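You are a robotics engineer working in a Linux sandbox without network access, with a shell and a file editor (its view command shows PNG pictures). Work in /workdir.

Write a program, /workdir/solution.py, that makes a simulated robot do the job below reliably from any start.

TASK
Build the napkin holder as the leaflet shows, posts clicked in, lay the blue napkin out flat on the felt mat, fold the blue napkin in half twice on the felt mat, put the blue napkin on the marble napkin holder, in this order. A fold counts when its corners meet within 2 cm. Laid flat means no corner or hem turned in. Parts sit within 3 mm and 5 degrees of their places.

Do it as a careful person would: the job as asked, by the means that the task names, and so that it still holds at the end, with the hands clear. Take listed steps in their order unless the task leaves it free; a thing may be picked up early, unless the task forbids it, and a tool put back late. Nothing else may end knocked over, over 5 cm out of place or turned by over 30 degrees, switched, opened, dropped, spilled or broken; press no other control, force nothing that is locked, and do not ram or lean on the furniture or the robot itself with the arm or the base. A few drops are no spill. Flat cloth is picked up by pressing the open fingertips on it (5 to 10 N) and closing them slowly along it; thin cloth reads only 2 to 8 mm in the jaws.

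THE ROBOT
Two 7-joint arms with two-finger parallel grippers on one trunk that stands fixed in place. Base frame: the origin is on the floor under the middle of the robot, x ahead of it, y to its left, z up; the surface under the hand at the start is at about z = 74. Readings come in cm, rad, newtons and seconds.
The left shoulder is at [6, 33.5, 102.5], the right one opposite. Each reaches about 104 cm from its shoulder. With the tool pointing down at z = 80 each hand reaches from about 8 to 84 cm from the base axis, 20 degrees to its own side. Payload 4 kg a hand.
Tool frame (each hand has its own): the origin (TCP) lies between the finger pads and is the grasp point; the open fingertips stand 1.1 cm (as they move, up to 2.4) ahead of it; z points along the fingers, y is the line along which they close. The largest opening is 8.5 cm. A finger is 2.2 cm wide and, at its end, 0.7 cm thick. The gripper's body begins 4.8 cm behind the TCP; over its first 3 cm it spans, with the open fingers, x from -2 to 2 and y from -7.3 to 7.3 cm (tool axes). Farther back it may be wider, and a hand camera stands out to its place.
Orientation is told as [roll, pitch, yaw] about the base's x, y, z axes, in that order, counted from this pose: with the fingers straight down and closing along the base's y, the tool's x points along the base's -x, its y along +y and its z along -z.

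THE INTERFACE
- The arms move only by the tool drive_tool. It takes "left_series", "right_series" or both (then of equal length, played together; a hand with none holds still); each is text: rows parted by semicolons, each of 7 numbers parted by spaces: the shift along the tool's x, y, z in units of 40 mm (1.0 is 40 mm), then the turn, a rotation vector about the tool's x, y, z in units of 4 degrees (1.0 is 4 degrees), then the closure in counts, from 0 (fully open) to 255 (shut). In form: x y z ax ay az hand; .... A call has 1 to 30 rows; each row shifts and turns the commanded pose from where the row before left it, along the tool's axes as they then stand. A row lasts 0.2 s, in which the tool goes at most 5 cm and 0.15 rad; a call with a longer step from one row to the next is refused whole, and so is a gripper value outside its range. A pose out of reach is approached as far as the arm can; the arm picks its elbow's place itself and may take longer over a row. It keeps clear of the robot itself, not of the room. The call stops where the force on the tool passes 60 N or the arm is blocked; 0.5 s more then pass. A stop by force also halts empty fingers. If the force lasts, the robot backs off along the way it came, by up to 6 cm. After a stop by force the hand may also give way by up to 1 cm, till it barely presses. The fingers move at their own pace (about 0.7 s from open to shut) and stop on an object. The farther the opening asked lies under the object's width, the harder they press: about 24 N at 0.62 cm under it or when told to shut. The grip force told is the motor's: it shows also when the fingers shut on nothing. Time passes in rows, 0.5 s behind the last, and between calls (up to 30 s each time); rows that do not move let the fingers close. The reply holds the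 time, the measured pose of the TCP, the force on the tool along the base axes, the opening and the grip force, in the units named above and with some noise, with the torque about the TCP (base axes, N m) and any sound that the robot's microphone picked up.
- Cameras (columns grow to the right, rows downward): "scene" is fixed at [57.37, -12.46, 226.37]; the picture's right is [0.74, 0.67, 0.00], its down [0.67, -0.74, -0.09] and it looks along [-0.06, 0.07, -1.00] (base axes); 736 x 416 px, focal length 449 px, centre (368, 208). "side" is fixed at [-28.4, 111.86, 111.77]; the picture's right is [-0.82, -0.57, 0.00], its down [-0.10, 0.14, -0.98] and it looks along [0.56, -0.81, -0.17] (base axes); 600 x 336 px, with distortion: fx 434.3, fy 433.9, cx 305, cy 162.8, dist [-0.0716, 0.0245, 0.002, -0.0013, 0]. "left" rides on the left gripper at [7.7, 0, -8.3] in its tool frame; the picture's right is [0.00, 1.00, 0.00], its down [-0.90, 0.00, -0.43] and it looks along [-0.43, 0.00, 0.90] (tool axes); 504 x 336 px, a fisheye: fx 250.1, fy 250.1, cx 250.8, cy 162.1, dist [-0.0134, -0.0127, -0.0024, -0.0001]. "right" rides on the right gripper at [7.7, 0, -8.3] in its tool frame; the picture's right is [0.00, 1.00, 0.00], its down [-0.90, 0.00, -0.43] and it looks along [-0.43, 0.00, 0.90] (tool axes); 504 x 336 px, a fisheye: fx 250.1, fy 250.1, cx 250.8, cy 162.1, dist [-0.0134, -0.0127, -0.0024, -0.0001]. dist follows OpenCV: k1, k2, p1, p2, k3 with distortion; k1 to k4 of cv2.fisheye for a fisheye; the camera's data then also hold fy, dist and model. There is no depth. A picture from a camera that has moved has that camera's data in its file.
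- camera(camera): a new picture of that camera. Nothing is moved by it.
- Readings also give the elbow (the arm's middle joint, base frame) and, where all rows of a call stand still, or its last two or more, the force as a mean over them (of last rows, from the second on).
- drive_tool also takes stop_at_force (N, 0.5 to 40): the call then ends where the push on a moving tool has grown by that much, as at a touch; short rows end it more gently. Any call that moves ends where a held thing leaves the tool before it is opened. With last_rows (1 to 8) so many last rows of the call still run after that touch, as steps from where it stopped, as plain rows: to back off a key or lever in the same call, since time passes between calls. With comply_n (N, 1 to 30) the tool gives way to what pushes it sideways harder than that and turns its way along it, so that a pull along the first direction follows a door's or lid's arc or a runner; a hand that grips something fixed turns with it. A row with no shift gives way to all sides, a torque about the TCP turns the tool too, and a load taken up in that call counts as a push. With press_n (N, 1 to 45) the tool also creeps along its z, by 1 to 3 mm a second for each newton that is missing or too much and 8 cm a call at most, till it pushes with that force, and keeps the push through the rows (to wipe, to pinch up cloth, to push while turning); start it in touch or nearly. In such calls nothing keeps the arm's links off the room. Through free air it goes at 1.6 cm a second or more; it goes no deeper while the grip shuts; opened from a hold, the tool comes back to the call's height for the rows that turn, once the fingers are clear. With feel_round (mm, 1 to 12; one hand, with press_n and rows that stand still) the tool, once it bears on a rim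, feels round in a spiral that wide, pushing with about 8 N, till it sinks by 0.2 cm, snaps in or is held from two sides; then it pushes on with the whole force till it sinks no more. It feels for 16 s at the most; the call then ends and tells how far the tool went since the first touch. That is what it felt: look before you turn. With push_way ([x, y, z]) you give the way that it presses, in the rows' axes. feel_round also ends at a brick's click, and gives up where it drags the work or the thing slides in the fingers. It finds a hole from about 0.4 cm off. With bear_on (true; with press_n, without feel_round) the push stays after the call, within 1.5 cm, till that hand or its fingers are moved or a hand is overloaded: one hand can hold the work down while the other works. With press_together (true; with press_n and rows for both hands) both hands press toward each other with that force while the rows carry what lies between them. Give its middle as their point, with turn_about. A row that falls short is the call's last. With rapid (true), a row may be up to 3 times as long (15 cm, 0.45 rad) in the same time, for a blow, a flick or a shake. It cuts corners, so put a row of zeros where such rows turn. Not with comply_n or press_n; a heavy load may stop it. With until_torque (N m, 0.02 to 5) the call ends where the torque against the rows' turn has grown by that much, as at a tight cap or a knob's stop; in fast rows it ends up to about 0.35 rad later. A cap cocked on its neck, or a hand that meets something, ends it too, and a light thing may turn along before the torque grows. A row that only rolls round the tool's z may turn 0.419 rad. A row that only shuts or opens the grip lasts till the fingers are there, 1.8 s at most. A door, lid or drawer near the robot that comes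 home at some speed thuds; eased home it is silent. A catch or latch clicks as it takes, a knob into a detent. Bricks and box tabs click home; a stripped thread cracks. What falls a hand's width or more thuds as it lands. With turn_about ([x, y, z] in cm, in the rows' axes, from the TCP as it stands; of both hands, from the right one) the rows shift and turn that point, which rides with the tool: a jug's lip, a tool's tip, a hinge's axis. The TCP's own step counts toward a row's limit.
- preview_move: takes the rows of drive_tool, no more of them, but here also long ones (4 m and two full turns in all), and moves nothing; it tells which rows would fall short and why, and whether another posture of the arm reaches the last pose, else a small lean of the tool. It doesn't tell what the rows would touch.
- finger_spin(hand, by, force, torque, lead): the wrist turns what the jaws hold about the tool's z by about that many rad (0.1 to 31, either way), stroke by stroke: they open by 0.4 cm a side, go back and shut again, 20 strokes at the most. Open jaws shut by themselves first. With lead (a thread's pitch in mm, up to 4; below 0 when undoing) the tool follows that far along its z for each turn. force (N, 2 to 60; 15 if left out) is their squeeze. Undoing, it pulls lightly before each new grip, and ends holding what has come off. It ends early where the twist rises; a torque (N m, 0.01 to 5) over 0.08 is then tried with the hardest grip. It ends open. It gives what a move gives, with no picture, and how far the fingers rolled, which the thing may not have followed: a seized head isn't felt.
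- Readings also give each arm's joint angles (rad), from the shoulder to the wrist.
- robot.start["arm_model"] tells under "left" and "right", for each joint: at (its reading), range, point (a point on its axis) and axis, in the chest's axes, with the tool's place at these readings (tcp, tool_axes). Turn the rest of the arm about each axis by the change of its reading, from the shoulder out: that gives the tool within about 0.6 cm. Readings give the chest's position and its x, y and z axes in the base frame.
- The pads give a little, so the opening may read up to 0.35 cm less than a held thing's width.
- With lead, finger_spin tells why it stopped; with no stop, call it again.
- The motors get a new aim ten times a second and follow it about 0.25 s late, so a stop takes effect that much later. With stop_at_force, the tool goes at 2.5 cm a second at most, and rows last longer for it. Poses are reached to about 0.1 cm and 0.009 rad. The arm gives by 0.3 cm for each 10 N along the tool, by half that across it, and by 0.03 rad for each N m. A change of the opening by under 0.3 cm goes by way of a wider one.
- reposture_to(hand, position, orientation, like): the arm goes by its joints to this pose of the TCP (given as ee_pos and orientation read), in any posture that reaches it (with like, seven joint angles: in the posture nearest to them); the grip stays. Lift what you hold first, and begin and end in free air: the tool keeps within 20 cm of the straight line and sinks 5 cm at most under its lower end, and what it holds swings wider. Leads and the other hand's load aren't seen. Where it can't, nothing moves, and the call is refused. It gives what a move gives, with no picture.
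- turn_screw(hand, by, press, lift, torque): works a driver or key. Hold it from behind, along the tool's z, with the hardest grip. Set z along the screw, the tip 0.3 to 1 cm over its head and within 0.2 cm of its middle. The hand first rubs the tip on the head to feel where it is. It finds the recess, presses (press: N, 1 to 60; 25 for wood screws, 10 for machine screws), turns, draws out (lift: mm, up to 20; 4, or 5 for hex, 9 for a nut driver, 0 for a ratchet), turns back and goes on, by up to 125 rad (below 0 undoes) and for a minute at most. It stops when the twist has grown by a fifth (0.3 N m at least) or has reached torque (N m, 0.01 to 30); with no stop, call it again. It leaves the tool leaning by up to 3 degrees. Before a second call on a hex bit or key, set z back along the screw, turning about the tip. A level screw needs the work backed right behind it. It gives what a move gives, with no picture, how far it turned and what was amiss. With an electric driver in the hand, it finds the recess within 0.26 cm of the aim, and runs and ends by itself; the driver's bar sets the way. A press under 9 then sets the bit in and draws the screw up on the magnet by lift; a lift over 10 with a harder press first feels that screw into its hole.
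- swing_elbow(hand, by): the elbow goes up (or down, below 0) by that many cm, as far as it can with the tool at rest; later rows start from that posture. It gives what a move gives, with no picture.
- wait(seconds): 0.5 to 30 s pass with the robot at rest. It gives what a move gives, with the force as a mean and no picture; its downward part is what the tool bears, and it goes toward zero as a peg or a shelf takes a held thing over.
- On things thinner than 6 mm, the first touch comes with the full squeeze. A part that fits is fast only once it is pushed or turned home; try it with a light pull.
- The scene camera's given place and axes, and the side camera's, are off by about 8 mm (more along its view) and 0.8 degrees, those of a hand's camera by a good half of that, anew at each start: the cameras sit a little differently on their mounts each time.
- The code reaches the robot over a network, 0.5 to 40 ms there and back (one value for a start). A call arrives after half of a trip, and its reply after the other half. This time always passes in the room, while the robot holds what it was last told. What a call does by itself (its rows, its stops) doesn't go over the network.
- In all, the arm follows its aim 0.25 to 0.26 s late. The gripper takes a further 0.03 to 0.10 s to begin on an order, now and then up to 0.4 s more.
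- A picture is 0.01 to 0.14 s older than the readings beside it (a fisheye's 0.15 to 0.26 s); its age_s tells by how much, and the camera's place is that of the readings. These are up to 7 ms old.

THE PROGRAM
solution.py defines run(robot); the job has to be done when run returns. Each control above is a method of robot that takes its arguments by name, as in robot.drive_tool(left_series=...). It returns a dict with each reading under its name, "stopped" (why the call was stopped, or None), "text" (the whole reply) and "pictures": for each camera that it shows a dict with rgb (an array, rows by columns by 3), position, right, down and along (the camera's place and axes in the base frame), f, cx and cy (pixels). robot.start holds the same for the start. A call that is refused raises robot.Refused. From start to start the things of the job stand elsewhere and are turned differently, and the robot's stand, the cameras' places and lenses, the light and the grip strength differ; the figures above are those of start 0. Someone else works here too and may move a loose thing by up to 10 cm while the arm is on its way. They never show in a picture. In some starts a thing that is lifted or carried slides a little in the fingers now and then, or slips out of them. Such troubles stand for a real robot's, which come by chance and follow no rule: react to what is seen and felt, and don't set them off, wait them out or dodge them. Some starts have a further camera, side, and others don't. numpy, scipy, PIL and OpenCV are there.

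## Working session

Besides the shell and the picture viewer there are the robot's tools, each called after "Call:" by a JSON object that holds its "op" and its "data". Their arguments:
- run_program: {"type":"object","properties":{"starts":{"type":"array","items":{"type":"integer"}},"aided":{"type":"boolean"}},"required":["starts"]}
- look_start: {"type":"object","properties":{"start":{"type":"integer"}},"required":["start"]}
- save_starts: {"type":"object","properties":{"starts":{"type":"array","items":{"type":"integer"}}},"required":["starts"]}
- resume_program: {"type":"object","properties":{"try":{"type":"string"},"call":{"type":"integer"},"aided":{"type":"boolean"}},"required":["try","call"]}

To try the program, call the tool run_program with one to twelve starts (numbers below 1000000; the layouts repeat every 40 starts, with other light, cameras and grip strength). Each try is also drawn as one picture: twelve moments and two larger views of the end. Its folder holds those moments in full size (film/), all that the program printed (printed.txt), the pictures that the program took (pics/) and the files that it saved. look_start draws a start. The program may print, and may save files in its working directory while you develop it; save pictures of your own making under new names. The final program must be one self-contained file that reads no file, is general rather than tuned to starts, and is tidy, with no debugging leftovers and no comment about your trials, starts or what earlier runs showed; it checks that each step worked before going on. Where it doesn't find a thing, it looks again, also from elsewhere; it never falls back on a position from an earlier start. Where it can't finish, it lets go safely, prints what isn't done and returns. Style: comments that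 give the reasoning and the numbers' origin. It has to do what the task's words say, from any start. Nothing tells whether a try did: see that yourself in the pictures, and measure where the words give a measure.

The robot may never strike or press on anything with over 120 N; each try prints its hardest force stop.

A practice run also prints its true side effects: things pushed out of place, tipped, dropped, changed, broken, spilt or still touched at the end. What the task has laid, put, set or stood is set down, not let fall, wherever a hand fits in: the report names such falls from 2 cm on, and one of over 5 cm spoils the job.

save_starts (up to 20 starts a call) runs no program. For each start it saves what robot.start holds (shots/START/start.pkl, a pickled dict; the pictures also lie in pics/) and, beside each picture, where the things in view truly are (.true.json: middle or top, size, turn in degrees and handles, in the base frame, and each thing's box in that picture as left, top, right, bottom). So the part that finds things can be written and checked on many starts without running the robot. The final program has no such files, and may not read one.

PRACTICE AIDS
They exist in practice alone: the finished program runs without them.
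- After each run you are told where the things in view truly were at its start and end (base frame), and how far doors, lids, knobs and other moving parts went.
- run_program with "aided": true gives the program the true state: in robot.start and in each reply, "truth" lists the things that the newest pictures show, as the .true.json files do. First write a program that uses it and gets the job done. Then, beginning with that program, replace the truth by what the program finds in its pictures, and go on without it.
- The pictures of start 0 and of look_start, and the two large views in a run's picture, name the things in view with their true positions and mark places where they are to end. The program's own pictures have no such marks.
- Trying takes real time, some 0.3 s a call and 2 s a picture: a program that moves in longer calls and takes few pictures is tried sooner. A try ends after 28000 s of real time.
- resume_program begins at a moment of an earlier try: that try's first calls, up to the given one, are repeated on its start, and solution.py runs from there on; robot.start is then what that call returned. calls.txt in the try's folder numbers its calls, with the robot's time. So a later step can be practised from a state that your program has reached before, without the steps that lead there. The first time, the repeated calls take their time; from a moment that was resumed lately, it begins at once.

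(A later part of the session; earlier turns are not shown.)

```bash
cd /workdir; ls; ls dev src; cat src/10_head.py src/20_motion.py src/25_cloth_motion.py
```

```text
__pycache__
dev
pics
runs
shots
solution.py
src
start0
tmp
dev:
b.sh
base0.py
c0.py
c1.py
c10.py
c11.py
c12.py
c13.py
c14.py
c15.py
c16.py
c17.py
c18.py
c19.py
c2.py
c20.py
c21.py
c22.py
c23.py
c24.py
c3.py
c4.py
c5.py
c6.py
c7.py
c8.py
c9.py
e1.py
e2.py
ld.py
lg.sh
mont.py
spy.py
t2.py
t_cal.py
v.sh
vz.sh

src:
10_head.py
20_motion.py
25_cloth_motion.py
30_vision.py
"""Build the napkin holder, lay the napkin flat, fold it twice and put it on the holder.

Lengths are in cm and angles in rad, in the robot's base frame, unless a name says otherwise.
"""
import math

import cv2
import numpy as np
from scipy import ndimage
from scipy.optimize import least_squares
from scipy.spatial.transform import Rotation

HANDS = ("left", "right")
UP = np.array([0.0, 0.0, 1.0])
DEG = math.pi / 180

TABLE_Z = 74.0
MAT_Z = 74.5


class Failed(Exception):
    """A step cannot be finished."""


def unit(v):
    v = np.asarray(v, float)
    return v / max(np.linalg.norm(v), 1e-9)


def norm(v):
    return float(np.linalg.norm(v))


def wrap(angle, period=2 * math.pi):
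    return (angle + period / 2) % period - period / 2


def heading(v):
    return math.atan2(v[1], v[0])


def way(angle):
    return np.array([math.cos(angle), math.sin(angle)])


def left_of(v):
    return np.array([-v[1], v[0]])


def at(xy, z):
    return np.array([xy[0], xy[1], z], float)


def turn(vector):
    return Rotation.from_rotvec(vector).as_matrix()


def turn_between(a, b):
    """The rotation vector, in base axes, that takes orientation a to b."""
    return Rotation.from_matrix(b @ a.T).as_rotvec()


# ---------------------------------------------------------------------------------------------
# Motion
# ---------------------------------------------------------------------------------------------

FINGERS_DOWN = np.diag([-1.0, 1.0, -1.0])
SHOULDER = {"left": np.array([6.0, 33.5, 102.5]), "right": np.array([6.0, -33.5, 102.5])}
UPPER_ARM, FOREARM, HAND_LENGTH = 42.1, 31.5, 31.0  # from the joint points of arm_model
ROW_SHIFT, ROW_TURN = 4.8, 0.145  # a little under what a row may do
GIVE = np.array([0.015, 0.015, 0.03])  # cm for each N along the tool's axes


def tool(side, lean=0.0, toward=None):
    """Tool axes with the fingers down and the camera on the side that has the heading `side`.

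    The fingers then lean by `lean` toward the heading `toward`. By default that is the camera's
    side, which keeps the closing line level.
    """
    axes = turn(UP * (side - math.pi)) @ FINGERS_DOWN
    return turn(-at(left_of(way(side if toward is None else toward)), 0) * lean) @ axes


def arm_shape(hand, position, axes):
    """Shoulder-to-wrist distance, wrist bend and wrist twist of the arm with its elbow up.

    The twist is 0 with the camera opposite the elbow; the last joint ends at +-175 degrees of it.
    """
    line = position - HAND_LENGTH * axes[:, 2] - SHOULDER[hand]
    stretch = norm(line)
    along = line / stretch
    span = min(stretch, UPPER_ARM + FOREARM - 0.1)
    foot = (UPPER_ARM ** 2 - FOREARM ** 2 + span ** 2) / (2 * span)
    elbow = along * foot + unit(UP - along * along[2]) * math.sqrt(max(UPPER_ARM ** 2 - foot ** 2, 0))
    forearm = axes.T @ unit(along * span - elbow)
    return stretch, math.acos(np.clip(forearm[2], -1, 1)), math.atan2(forearm[1], forearm[0])


def strain(hand, position, axes):
    """How far a pose lies outside the range in which the arm moves freely; 0 inside it."""
    stretch, bend, twist = arm_shape(hand, position, axes)
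    return (max(0, stretch - 70.0) + max(0, 29.0 - stretch)
            + max(0, bend - 106 * DEG) * 20 + max(0, 20 * DEG - bend) * 20
            + max(0, abs(twist) - 155 * DEG) * 20)


def outward(hand, position):
    return heading(np.asarray(position[:2]) - SHOULDER[hand][:2])


def grip_for(opening):
    """Closure counts for an opening in cm (measured with empty fingers)."""
    return int(round(np.interp(opening, [0.0, 0.4, 1.8, 4.52, 8.5], [255, 240, 200, 120, 0])))


class Arms:
    """Drives the hands to poses given in the base frame."""

    def __init__(self, robot):
        self.robot = robot
        self.state = robot.start
        self.aim = {hand: self.pose(hand) for hand in HANDS}
        self.grip = {hand: grip_for(self.opening(hand)) if self.opening(hand) > 1.6 else 255 for hand in HANDS}

    def pose(self, hand):
        axes = Rotation.from_euler("xyz", self.state[hand + "_orientation"]).as_matrix() @ FINGERS_DOWN
        return np.array(self.state[hand + "_ee_pos"], float), axes

    def position(self, hand):
        return self.pose(hand)[0]

    def opening(self, hand):
        return self.state[hand + "_opening"]

    def force(self, hand):
        return np.array(self.state[hand + "_ft_force"], float)

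    def play(self, paths, **options):
        """Run rows through the poses {hand: [(position, axes, grip), ...]}; True if not stopped."""
        series = {}
        for hand, path in paths.items():
            position, axes = self.aim[hand]
            series[hand] = []
            for new_position, new_axes, grip in path:
                shift = axes.T @ (new_position - position) / 4.0
                spin = axes.T @ turn_between(axes, new_axes) / (4 * DEG)
                series[hand].append(" ".join("%.4f" % v for v in (*shift, *spin)) + " %d" % grip)
                position, axes = new_position, new_axes
        count = len(next(iter(series.values())))
        for first in range(0, count, 30):
            last = min(first + 30, count)
            self.state = self.robot.drive_tool(
                **{hand + "_series": ";".join(rows[first:last]) for hand, rows in series.items()}, **options)
            for hand, path in paths.items():
                self.aim[hand], self.grip[hand] = path[last - 1][:2], path[last - 1][2]
            # The robot keeps its commanded pose from call to call, but moves it at a stop, while it
            # presses and where a row falls short. The measured pose and the arm's give then tell it.
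            moved = self.state["stopped"] or "press_n" in options or "out of reach" in self.state["text"]
            for hand in paths:
                position, axes = self.pose(hand)
                force = axes.T @ self.force(hand)
                if norm(force) > 3:
                    position = position - axes @ (force * GIVE)
                off = norm(position - self.aim[hand][0]) > 0.3 or norm(turn_between(axes, self.aim[hand][1])) > 0.02
                if moved or (off and norm(force) < 4):
                    self.aim[hand] = (position, axes)
            if self.state["stopped"]:
                return False
        return True

    def line(self, hand, start, goal):
        """A pose as a function of 0..1 on a straight way, and its length, swing and roll.

        The hand rolls the way round that keeps the last joint off its ends.
        """
        (p, a), (q, b) = start, goal
        cross = np.cross(a[:, 2], b[:, 2])
        swing = unit(cross) * math.atan2(norm(cross), a[:, 2] @ b[:, 2])
        rest = (turn(swing) @ a).T @ b
        roll = math.atan2(rest[1, 0], rest[0, 0])

        def pose(s, roll):
            return p + (q - p) * s, turn(swing * s) @ a @ turn(UP * roll * s)

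        def wound(roll):
            twist = np.unwrap([arm_shape(hand, *pose(s, roll))[2] for s in np.linspace(0, 1, 17)])
            if start is self.aim[hand]:
                joint = self.state[hand + "_joint angles"][6] * (1 if hand == "right" else -1)
                twist += 2 * math.pi * round((joint - twist[0]) / (2 * math.pi))
            return max(abs(twist[-1]), 175 * DEG) + 0.01 * abs(roll)

        if abs(roll) > 0.1:
            roll = min(roll, roll - math.copysign(2 * math.pi, roll), key=wound)
        return (lambda s: pose(s, roll)), norm(q - p), norm(swing), abs(roll)

    def move(self, goals, speed=20.0, rest=0, **options):
        """Move straight to {hand: (position, axes[, grip])}; a list of such goals is a way through them.

        None keeps a value. The speed is in cm/s; `rest` rows that stand still are added.
        """
        goals = goals if isinstance(goals, list) else [goals]
        paths = {hand: [] for hand in goals[0]}
        poses = {hand: self.aim[hand] for hand in paths}
        grips = {hand: self.grip[hand] for hand in paths}
        for goal in goals:
            lines, count = {}, 1
            for hand, (position, axes, *grip) in goal.items():
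                end = (poses[hand][0] if position is None else np.array(position, float),
                       poses[hand][1] if axes is None else axes)
                lines[hand], length, swing, roll = self.line(hand, poses[hand], end)
                rows = max(length / min(speed * 0.2, ROW_SHIFT), math.hypot(swing, roll) / ROW_TURN)
                count = max(count, math.ceil(rows - 1e-6))
                poses[hand], grips[hand] = end, grip[0] if grip else grips[hand]
            for hand, pose in lines.items():
                paths[hand] += [(*pose(k / count), grips[hand]) for k in range(1, count + 1)]
        return self.play({hand: path + path[-1:] * rest for hand, path in paths.items()}, **options)

    def go(self, hand, position=None, axes=None, grip=None, **options):
        return self.move({hand: (position, axes) if grip is None else (position, axes, grip)}, **options)

    def shift(self, hand, by, **options):
        return self.go(hand, self.aim[hand][0] + by, **options)

    def settle(self, hand, position, axes, speed=10.0):
        """Go to a pose and take out most of the 1 mm and half degree that the joints' play leaves."""
        if not self.go(hand, position, axes, speed=speed):
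            return False
        for _ in range(3):
            now, now_axes = self.pose(hand)
            error, twist = position - now, turn_between(now_axes, axes)
            if norm(error[:2]) < 0.07 and abs(error[2]) < 0.15 and norm(twist) < 0.005:
                break
            aim, aim_axes = self.aim[hand]
            self.go(hand, aim + 0.6 * error, turn(0.6 * twist) @ aim_axes)
        return True

    def tool_pose(self, hand, angles):
        """Forward kinematics from the arm model in the start readings."""
        model = self.robot.start["arm_model"][hand]
        position, axes = np.array(model["tcp"], float), np.array(model["tool_axes"], float).T
        for k in reversed(range(7)):
            swing, point = turn(unit(model["axis"][k]) * (angles[k] - model["at"][k])), np.array(model["point"][k])
            position, axes = point + swing @ (position - point), swing @ axes
        return position + self.state["chest position"], axes

    def straighten(self, hand, swivel):
        """Set the arm's third joint, which swings the elbow, while the tool stays where it is.

        Rows leave that joint nearly as it is, so the posture then holds for the moves that follow.
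        """
        angles = np.array(self.state[hand + "_joint angles"], float)
        if abs(angles[2] - swivel) < 0.15:
            return
        position, axes = self.pose(hand)

        def miss(q, third):
            p, a = self.tool_pose(hand, q)
            return np.r_[p - position, 30 * turn_between(a, axes), 30 * (q[2] - third)]

        for third in np.linspace(angles[2], swivel, 5)[1:]:
            angles = least_squares(miss, angles, args=(third,)).x
        try:
            self.state = self.robot.reposture_to(
                hand=hand, position=self.state[hand + "_ee_pos"], orientation=self.state[hand + "_orientation"],
                like=[float(wrap(q)) for q in angles])
        except self.robot.Refused:
            self.state = self.robot.swing_elbow(hand=hand, by=20)
        self.aim[hand] = self.pose(hand)

    def heard(self, sound):
        return any(line.startswith("heard") and sound in line for line in self.state["text"].split("\n"))

    def wait(self, seconds):
        self.state = self.robot.wait(seconds=seconds)



def easy(hand, position, side, least=0.0):
    """Tool axes for `side`, leaning away from the shoulder as little as the arm's range allows."""
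    options = [tool(side, lean, outward(hand, position)) for lean in np.arange(least, 91 * DEG, 5 * DEG)]
    return min(options, key=lambda axes: strain(hand, position - 2.45 * axes[:, 2], axes))


def level(hand, position, side):
    """The same with the closing line kept level, as both fingertips must bear on flat cloth."""
    options = [tool(side, lean * DEG) for lean in sorted(range(-35, 36, 5), key=abs)]
    return min(options, key=lambda axes: strain(hand, position - 2.45 * axes[:, 2], axes))


def tips(position, axes, *grip):
    """The goal that puts the shut fingertips at a position."""
    return (position - 2.45 * axes[:, 2], axes, *grip)
```

```bash
cd /workdir; cat src/30_vision.py; cat dev/spy.py; cat dev/b.sh dev/v.sh dev/vz.sh dev/lg.sh dev/ld.py
```

```text
# ---------------------------------------------------------------------------------------------
# Cameras
# ---------------------------------------------------------------------------------------------

CAMERA_IN_TOOL = np.array([7.7, 0.0, -8.3])


def tip_ahead(opening):
    """How far the fingertips stand ahead of the TCP (felt by touching the table)."""
    return float(np.interp(opening, [0.0, 3.0, 4.5, 6.5, 8.5], [2.45, 2.45, 2.25, 1.8, 1.1]))


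class Grid:
    """A level raster over the table: rows run along x, columns along y."""

    def __init__(self, middle, half, step):
        half = np.broadcast_to(half, 2)
        self.low, self.step = np.asarray(middle[:2], float) - half, step
        self.shape = tuple(int(2 * h / step) + 1 for h in half)

    def points(self):
        return self.place(np.indices(self.shape).transpose(1, 2, 0))

    def place(self, cell):
        return self.low + np.asarray(cell) * self.step

    def cell(self, xy):
        return (np.asarray(xy)[..., :2] - self.low) / self.step

    def sample(self, image, xy):
        cell = self.cell(xy)
        return ndimage.map_coordinates(image.astype(np.float32), [cell[..., 0], cell[..., 1]], order=1)

    def blur(self, image, sigma):
        return cv2.GaussianBlur(image.astype(np.float32), (0, 0), sigma / self.step)


class View:
    """One picture of a hand camera, with the geometry that belongs to it."""

    def __init__(self, picture, pose, opening, mount=np.zeros(6), balance=np.ones(3)):
        self.picture, self.pose, self.opening = picture, pose, opening
        self.rgb = picture["rgb"].astype(np.float32) * np.float32(balance)
        self.focal = np.array([picture["f"], picture.get("fy", picture["f"])])
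        self.centre = np.array([picture["cx"], picture["cy"]])
        self.dist = np.array(picture["dist"], float)
        self.remount(mount)
        self.clear = self._clear_pixels()

    def remount(self, mount):
        """Apply the camera's error on its mount: a shift and a turn in the camera's own axes."""
        axes = np.array([self.picture[k] for k in ("right", "down", "along")], float).T
        self.origin = np.array(self.picture["position"], float) + axes @ mount[:3]
        self.axes = axes @ turn(mount[3:])

    def _spread(self, angle):
        k, square = self.dist, angle * angle
        return 1 + square * (k[0] + square * (k[1] + square * (k[2] + square * k[3])))

    def project(self, points):
        local = (np.asarray(points, float) - self.origin) @ self.axes
        side = np.maximum(np.hypot(local[..., 0], local[..., 1]), 1e-9)
        angle = np.minimum(np.arctan2(side, local[..., 2]), 1.5)
        return local[..., :2] * (angle * self._spread(angle) / side)[..., None] * self.focal + self.centre

    def ray(self, pixels):
        flat = (np.asarray(pixels, float) - self.centre) / self.focal
        radius = np.maximum(np.linalg.norm(flat, axis=-1), 1e-9)
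        angle = radius
        for _ in range(6):
            angle = radius / self._spread(angle)
        return np.concatenate([flat * (np.sin(angle) / radius)[..., None], np.cos(angle)[..., None]], -1) @ self.axes.T

    def on_plane(self, pixels, z):
        ray = self.ray(pixels)
        return (self.origin + ray * ((z - self.origin[2]) / ray[..., 2])[..., None])[..., :2]

    def _clear_pixels(self):
        """The pixels inside the lens's circle that the hand's own fingers leave free."""
        clear = np.zeros(self.rgb.shape[:2], np.uint8)
        cv2.circle(clear, tuple(int(c) for c in self.centre), int(0.99 * self.focal[0]), 1, -1)
        gap, tip = self.opening / 2, tip_ahead(self.opening)
        pad = [(1.3, gap - 0.15, tip + 0.2), (1.3, gap + 1.0, tip + 0.2), (1.3, gap + 1.9, tip - 1.8),
               (1.3, gap - 0.15, tip - 4.0), (1.3, gap + 2.1, tip - 4.0)]
        links = [(1.9, gap - 0.3, tip - 3.4), (1.9, gap + 3.0, tip - 3.2), (2.0, 7.4, tip - 5.0),
                 (2.0, 7.4, -8.5), (2.0, 0.6, -8.5)]
        for part in (pad, links):
            for side in (-1, 1):
                corners = np.array([(x * front, y * side, z) for x, y, z in part for front in (-1, 1)])
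                pixels = self.project(self.pose[0] + corners @ self.pose[1].T)
                cv2.fillConvexPoly(clear, cv2.convexHull(np.round(pixels).astype(np.int32)), 0)
        clear[-16:] = 0  # the gripper's body
        return clear

    def flatten(self, image, grid, z):
        """An image of this view as seen from straight above on the level z, and where it is known."""
        points = grid.points()
        pixels = self.project(np.dstack([points, np.full(grid.shape, z)])).astype(np.float32)
        flat = cv2.remap(image, pixels[..., 0], pixels[..., 1], cv2.INTER_LINEAR, borderMode=cv2.BORDER_REPLICATE)
        return flat, cv2.remap(self.clear, pixels[..., 0], pixels[..., 1], cv2.INTER_NEAREST) > 0

    def brass(self):
        """Yellowness: about 1 on lit brass, 0 on grey things and on the red-brown wood."""
        red, green, blue = self.rgb.transpose(2, 0, 1)
        return np.clip((1.5 * green - blue - 0.5 * red) / 45, -0.2, 1.3)

    def blue(self):
        """Blueness: over 0.5 on the napkin, in its shadows too."""
        red, green, blue = cv2.GaussianBlur(self.rgb, (0, 0), 0.5).transpose(2, 0, 1)
        return np.clip((blue - 0.7 * red - 0.3 * green - 2) / (0.16 * (red + green + blue) + 10), -1, 2)


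def peak(score):
    """The highest place of a score map, between its cells, and its value."""
    cell = np.array(np.unravel_index(np.argmax(score), score.shape))
    place = cell.astype(float)
    for axis in (0, 1):
        if 0 < cell[axis] < score.shape[axis] - 1:
            step = np.eye(2, dtype=int)[axis]
            before, here, after = score[tuple(cell - step)], score[tuple(cell)], score[tuple(cell + step)]
            place[axis] += 0.5 * (after - before) / max(2 * here - before - after, 1e-9)
    return place, float(score[tuple(cell)])


def calibrate(views, middle):
    """The camera's error on its mount, from views of the felt with the hand turned and raised.

    The felt's speckle lies on a known level, so a patch must land on the same spot in all views.
    Returns the mount error and the median misfit that is left.
    """
    grid, mount, patch = Grid(middle, 19.0, 0.1), np.zeros(6), 16
    misfit = math.inf
    for search in (18, 4):
        flats = []
        for view in views:
            view.remount(mount)
            grey, known = view.flatten(view.rgb.mean(2), grid, MAT_Z)
            other = view.flatten(np.maximum(view.brass(), view.blue()), grid, MAT_Z)[0] > 0.35
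            speckle = grid.blur(grey, 0.08) - grid.blur(grey, 0.4)
            flats.append((speckle, ndimage.minimum_filter(known & ~other, 2 * patch + 9, mode="constant")))
        pairs, reach = [], patch + search
        for a in range(len(views)):
            for b in range(a):
                places = []
                for i in range(reach, grid.shape[0] - reach, 20):
                    for j in range(reach, grid.shape[1] - reach, 20):
                        if flats[a][1][i, j] and flats[b][1][i, j]:
                            found, score = peak(cv2.matchTemplate(
                                flats[b][0][i - reach:i + reach + 1, j - reach:j + reach + 1],
                                flats[a][0][i - patch:i + patch + 1, j - patch:j + patch + 1], cv2.TM_CCOEFF_NORMED))
                            if score > 0.45:
                                places.append([at(grid.place(c), MAT_Z) for c in ((i, j), found + (i, j) - search)])
                if len(places) > 5:
                    places = np.array(places)
                    pairs.append((views[a], views[a].project(places[:, 0]), views[b], views[b].project(places[:, 1])))
        if len(pairs) < 3:
            return np.zeros(6), math.inf

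        def gaps(trial):
            for view in views:
                view.remount(trial)
            apart = [one.on_plane(p, MAT_Z) - two.on_plane(q, MAT_Z) for one, p, two, q in pairs]
            return np.r_[np.concatenate(apart).ravel(), trial / np.repeat([0.5, 0.01], 3) * 0.03]

        fit = least_squares(gaps, mount, loss="soft_l1", f_scale=0.04, x_scale=np.repeat([1.0, 0.03], 3))
        mount, misfit = fit.x, float(np.median(np.abs(fit.fun)))
    for view in views:
        view.remount(mount)
    return mount, misfit


def felt_balance(views, middle):
    """Gains that make the felt a neutral grey, so that colours mean the same in any light."""
    grid = Grid(middle, 17.0, 0.5)
    colours = []
    for view in views:
        flat, known = view.flatten(view.picture["rgb"], grid, MAT_Z)
        colours.append(flat[known])
    colour = np.median(np.concatenate(colours), axis=0)
    return colour.mean() / colour


# ---- development only ----
import time, pickle, json
class Spy:
    def __init__(s, robot):
        s.r=robot; s.start=robot.start; s.Refused=robot.Refused; s.f=open('log.txt','w'); s.n=0; s.pics=[]; s.truth=robot.start.get('truth'); s.t0=time.time(); s.state=robot.start
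        global SPY; SPY=s
    def note(s,*a):
        s.f.write('## '+' '.join(str(np.round(x,2).tolist()) if isinstance(x,np.ndarray) else ('%.2f'%x if isinstance(x,float) else str(x)) for x in a)+'\n'); s.f.flush()
    def __getattr__(s, name):
        fn=getattr(s.r,name)
        def call(**kw):
            t=time.time(); s.n+=1
            try: r=fn(**kw)
            except s.Refused as e:
                s.note('REFUSED',name,e); raise
            if 'truth' in r: s.truth=r['truth']
            if name=='camera':
                p=dict(r['pictures'][kw['camera']]); p.pop('rgb')
                s.pics.append(dict(n=s.n,cam=kw['camera'],pic=p,state={k:v for k,v in s.state.items() if k not in('pictures','text','truth','arm_model')},truth=r.get('truth'),rgb=cv2.imencode('.png',r['pictures'][kw['camera']]['rgb'])[1]))
                nap=[t for t in r.get('truth',[]) if t['name']=='blue napkin']
                s.f.write('%d pic#%d %s %s\n'%(s.n,len(s.pics)-1,kw['camera'],(nap[0]['own_corners'],nap[0]['lies_open']) if nap else ''))
            elif 'clock' in r:
                s.state=r
                hs=[h for h in HANDS if h+'_series' in kw or kw.get('hand')==h] or HANDS
                o={k:v for k,v in kw.items() if 'series' not in k and k not in('hand','position','orientation','like')}
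                extra=[l for l in r['text'].split('\n') if not l.startswith(('clock','left_','right_','chest','left joints','right joints'))]
                s.f.write('%d %.1f (%.0f) %s %s'%(s.n,r['clock'],time.time()-s.t0,name[:5],o or ''))
                for h in hs:
                    q=r[h+'_joint angles']
                    s.f.write(' | %s %s %s F%s o%.2f/%.0f e%.0f,%.0f q%.1f,%.1f,%.1f,%.1f'%(h[0].upper(),r[h+'_ee_pos'],np.round(np.degrees(r[h+'_orientation']),1).tolist(),r[h+'_ft_force'],r[h+'_opening'],r[h+'_grasp_force'],r[h+'_elbow'][1],r[h+'_elbow'][2],q[2],q[4],q[5],q[6]))
                s.f.write(' '+' / '.join(extra).replace('the force on the tool changed by as much as was asked','FORCE').split('; the commanded')[0][:170]+'\n')
            s.f.flush()
            return r
        return call
    def things(s,name): return [t for t in s.truth if t['name']==name]
    def done(s):
        pickle.dump(s.pics,open('pics.pkl','wb'))
def note(*a): SPY.note(*a)
def run(robot):
    s=Spy(robot)
    try: main(s)
    except Exception:
        import traceback; s.note(traceback.format_exc()); print(traceback.format_exc()[-600:])
    finally: s.done()
#!/bin/bash
cd /workdir; cat src/10_head.py src/20_motion.py src/25_cloth_motion.py dev/spy.py dev/c0.py dev/$1.py > solution.py
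#!/bin/bash
# v.sh [cols] [scale]: log + sheet of the newest run
cd /workdir; d=$(ls runs | tail -1); date +%T; dev/lg.sh $d 200 | grep -E "${3:-.}"
python -c "
import sys; sys.path.insert(0,'dev')
from ld import *
allpics('runs/$d',cols=${1:-4},scale=${2:-0.7})"
#!/bin/bash
cd /workdir; d=$(ls runs | tail -1); date +%T; dev/lg.sh $d 220 | grep -E "${3:-.}"
python -c "
import sys; sys.path.insert(0,'dev')
from ld import *
allpics('runs/$d',cols=${1:-4},scale=${2:-2},crop=(150,100,350,270))"
#!/bin/bash
grep -v -e LOOK -e pic# /workdir/runs/$1/log.txt | sed -E 's/ e-?[0-9]+,[0-9]+ q[-0-9.,]+//g; s/head pan, tilt: \[[^]]*\]//' | cut -c1-${2:-215}
import pickle,cv2,glob,sys,numpy as np
sys.path.insert(0,'/workdir/dev')
from mont import mont
def load(d):
    P=pickle.load(open(d+'/pics.pkl','rb'))
    for p in P:
        p['rgb']=cv2.imdecode(p['rgb'],1); p['pic']['rgb']=p['rgb']
    return P
def show(d,ns,out='tmp/a.png',cols=3,scale=1,crop=None):
    P=load(d); ims=[]
    for p in P:
        if ns is None or p['n'] in ns:
            im=p['rgb'].copy()
            if crop: im=im[crop[1]:crop[3],crop[0]:crop[2]]
            if im.shape[1]>504: im=cv2.resize(im,(504,int(im.shape[0]*504/im.shape[1])),interpolation=cv2.INTER_AREA)
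            im=cv2.resize(im,None,fx=scale,fy=scale,interpolation=cv2.INTER_CUBIC if scale>=1 else cv2.INTER_AREA)
            cv2.putText(im,'%d %s'%(p['n'],p['cam']),(4,14),0,0.5,(255,255,0),1); ims.append(im)
    mont(ims,out,cols)
def tags(d):
    T={}
    for l in open(d+'/log.txt'):
        if l.startswith('## LOOK'):
            w=l.split(); T[int(w[-1])]='_'.join(w[2:-1])
    return T
def tagged(d):
    T=tags(d); P=load(d)
    for p in P: p['tag']=T.get(p['n'],'')
    return P
def sheet(dirs,want,out='tmp/a.png',scale=0.62,cols=None):
    ims=[]
    for d in dirs:
        P=tagged(d)
        for w in want:
            tag,cam,k=(w.split(':')+['',''])[:3]
            Q=[p for p in P if p['tag']==tag and (not cam or p['cam']==cam)]
            im=Q[int(k or 0)]['rgb'].copy() if len(Q)>int(k or 0) else np.zeros((336,504,3),np.uint8)
            if im.shape[1]>504: im=np.ascontiguousarray(im[40:376,116:620]) if im.shape[0]>400 else np.ascontiguousarray(im[:,48:552])
            im=cv2.resize(im,None,fx=scale,fy=scale,interpolation=cv2.INTER_AREA if scale<1 else cv2.INTER_CUBIC)
            cv2.putText(im,d.split('start')[-1]+' '+w,(4,14),0,0.45,(255,255,0),1); ims.append(im)
    mont(ims,out,cols or len(want))
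def allpics(d,out='tmp/a.png',cols=4,scale=0.85,skip=('x',),crop=None):
    ims=[]
    for p in tagged(d):
        if p['cam']=='scene' or p['tag'] in skip: continue
        im=p['rgb'] if crop is None else p['rgb'][crop[1]:crop[3],crop[0]:crop[2]]
        im=cv2.resize(im,None,fx=scale,fy=scale,interpolation=cv2.INTER_AREA if scale<1 else cv2.INTER_CUBIC); cv2.putText(im,'%d %s %s'%(p['n'],p['tag'],p['cam'][0]),(4,14),0,0.45,(255,255,0),1); ims.append(im)
    mont(ims,out,cols)
```

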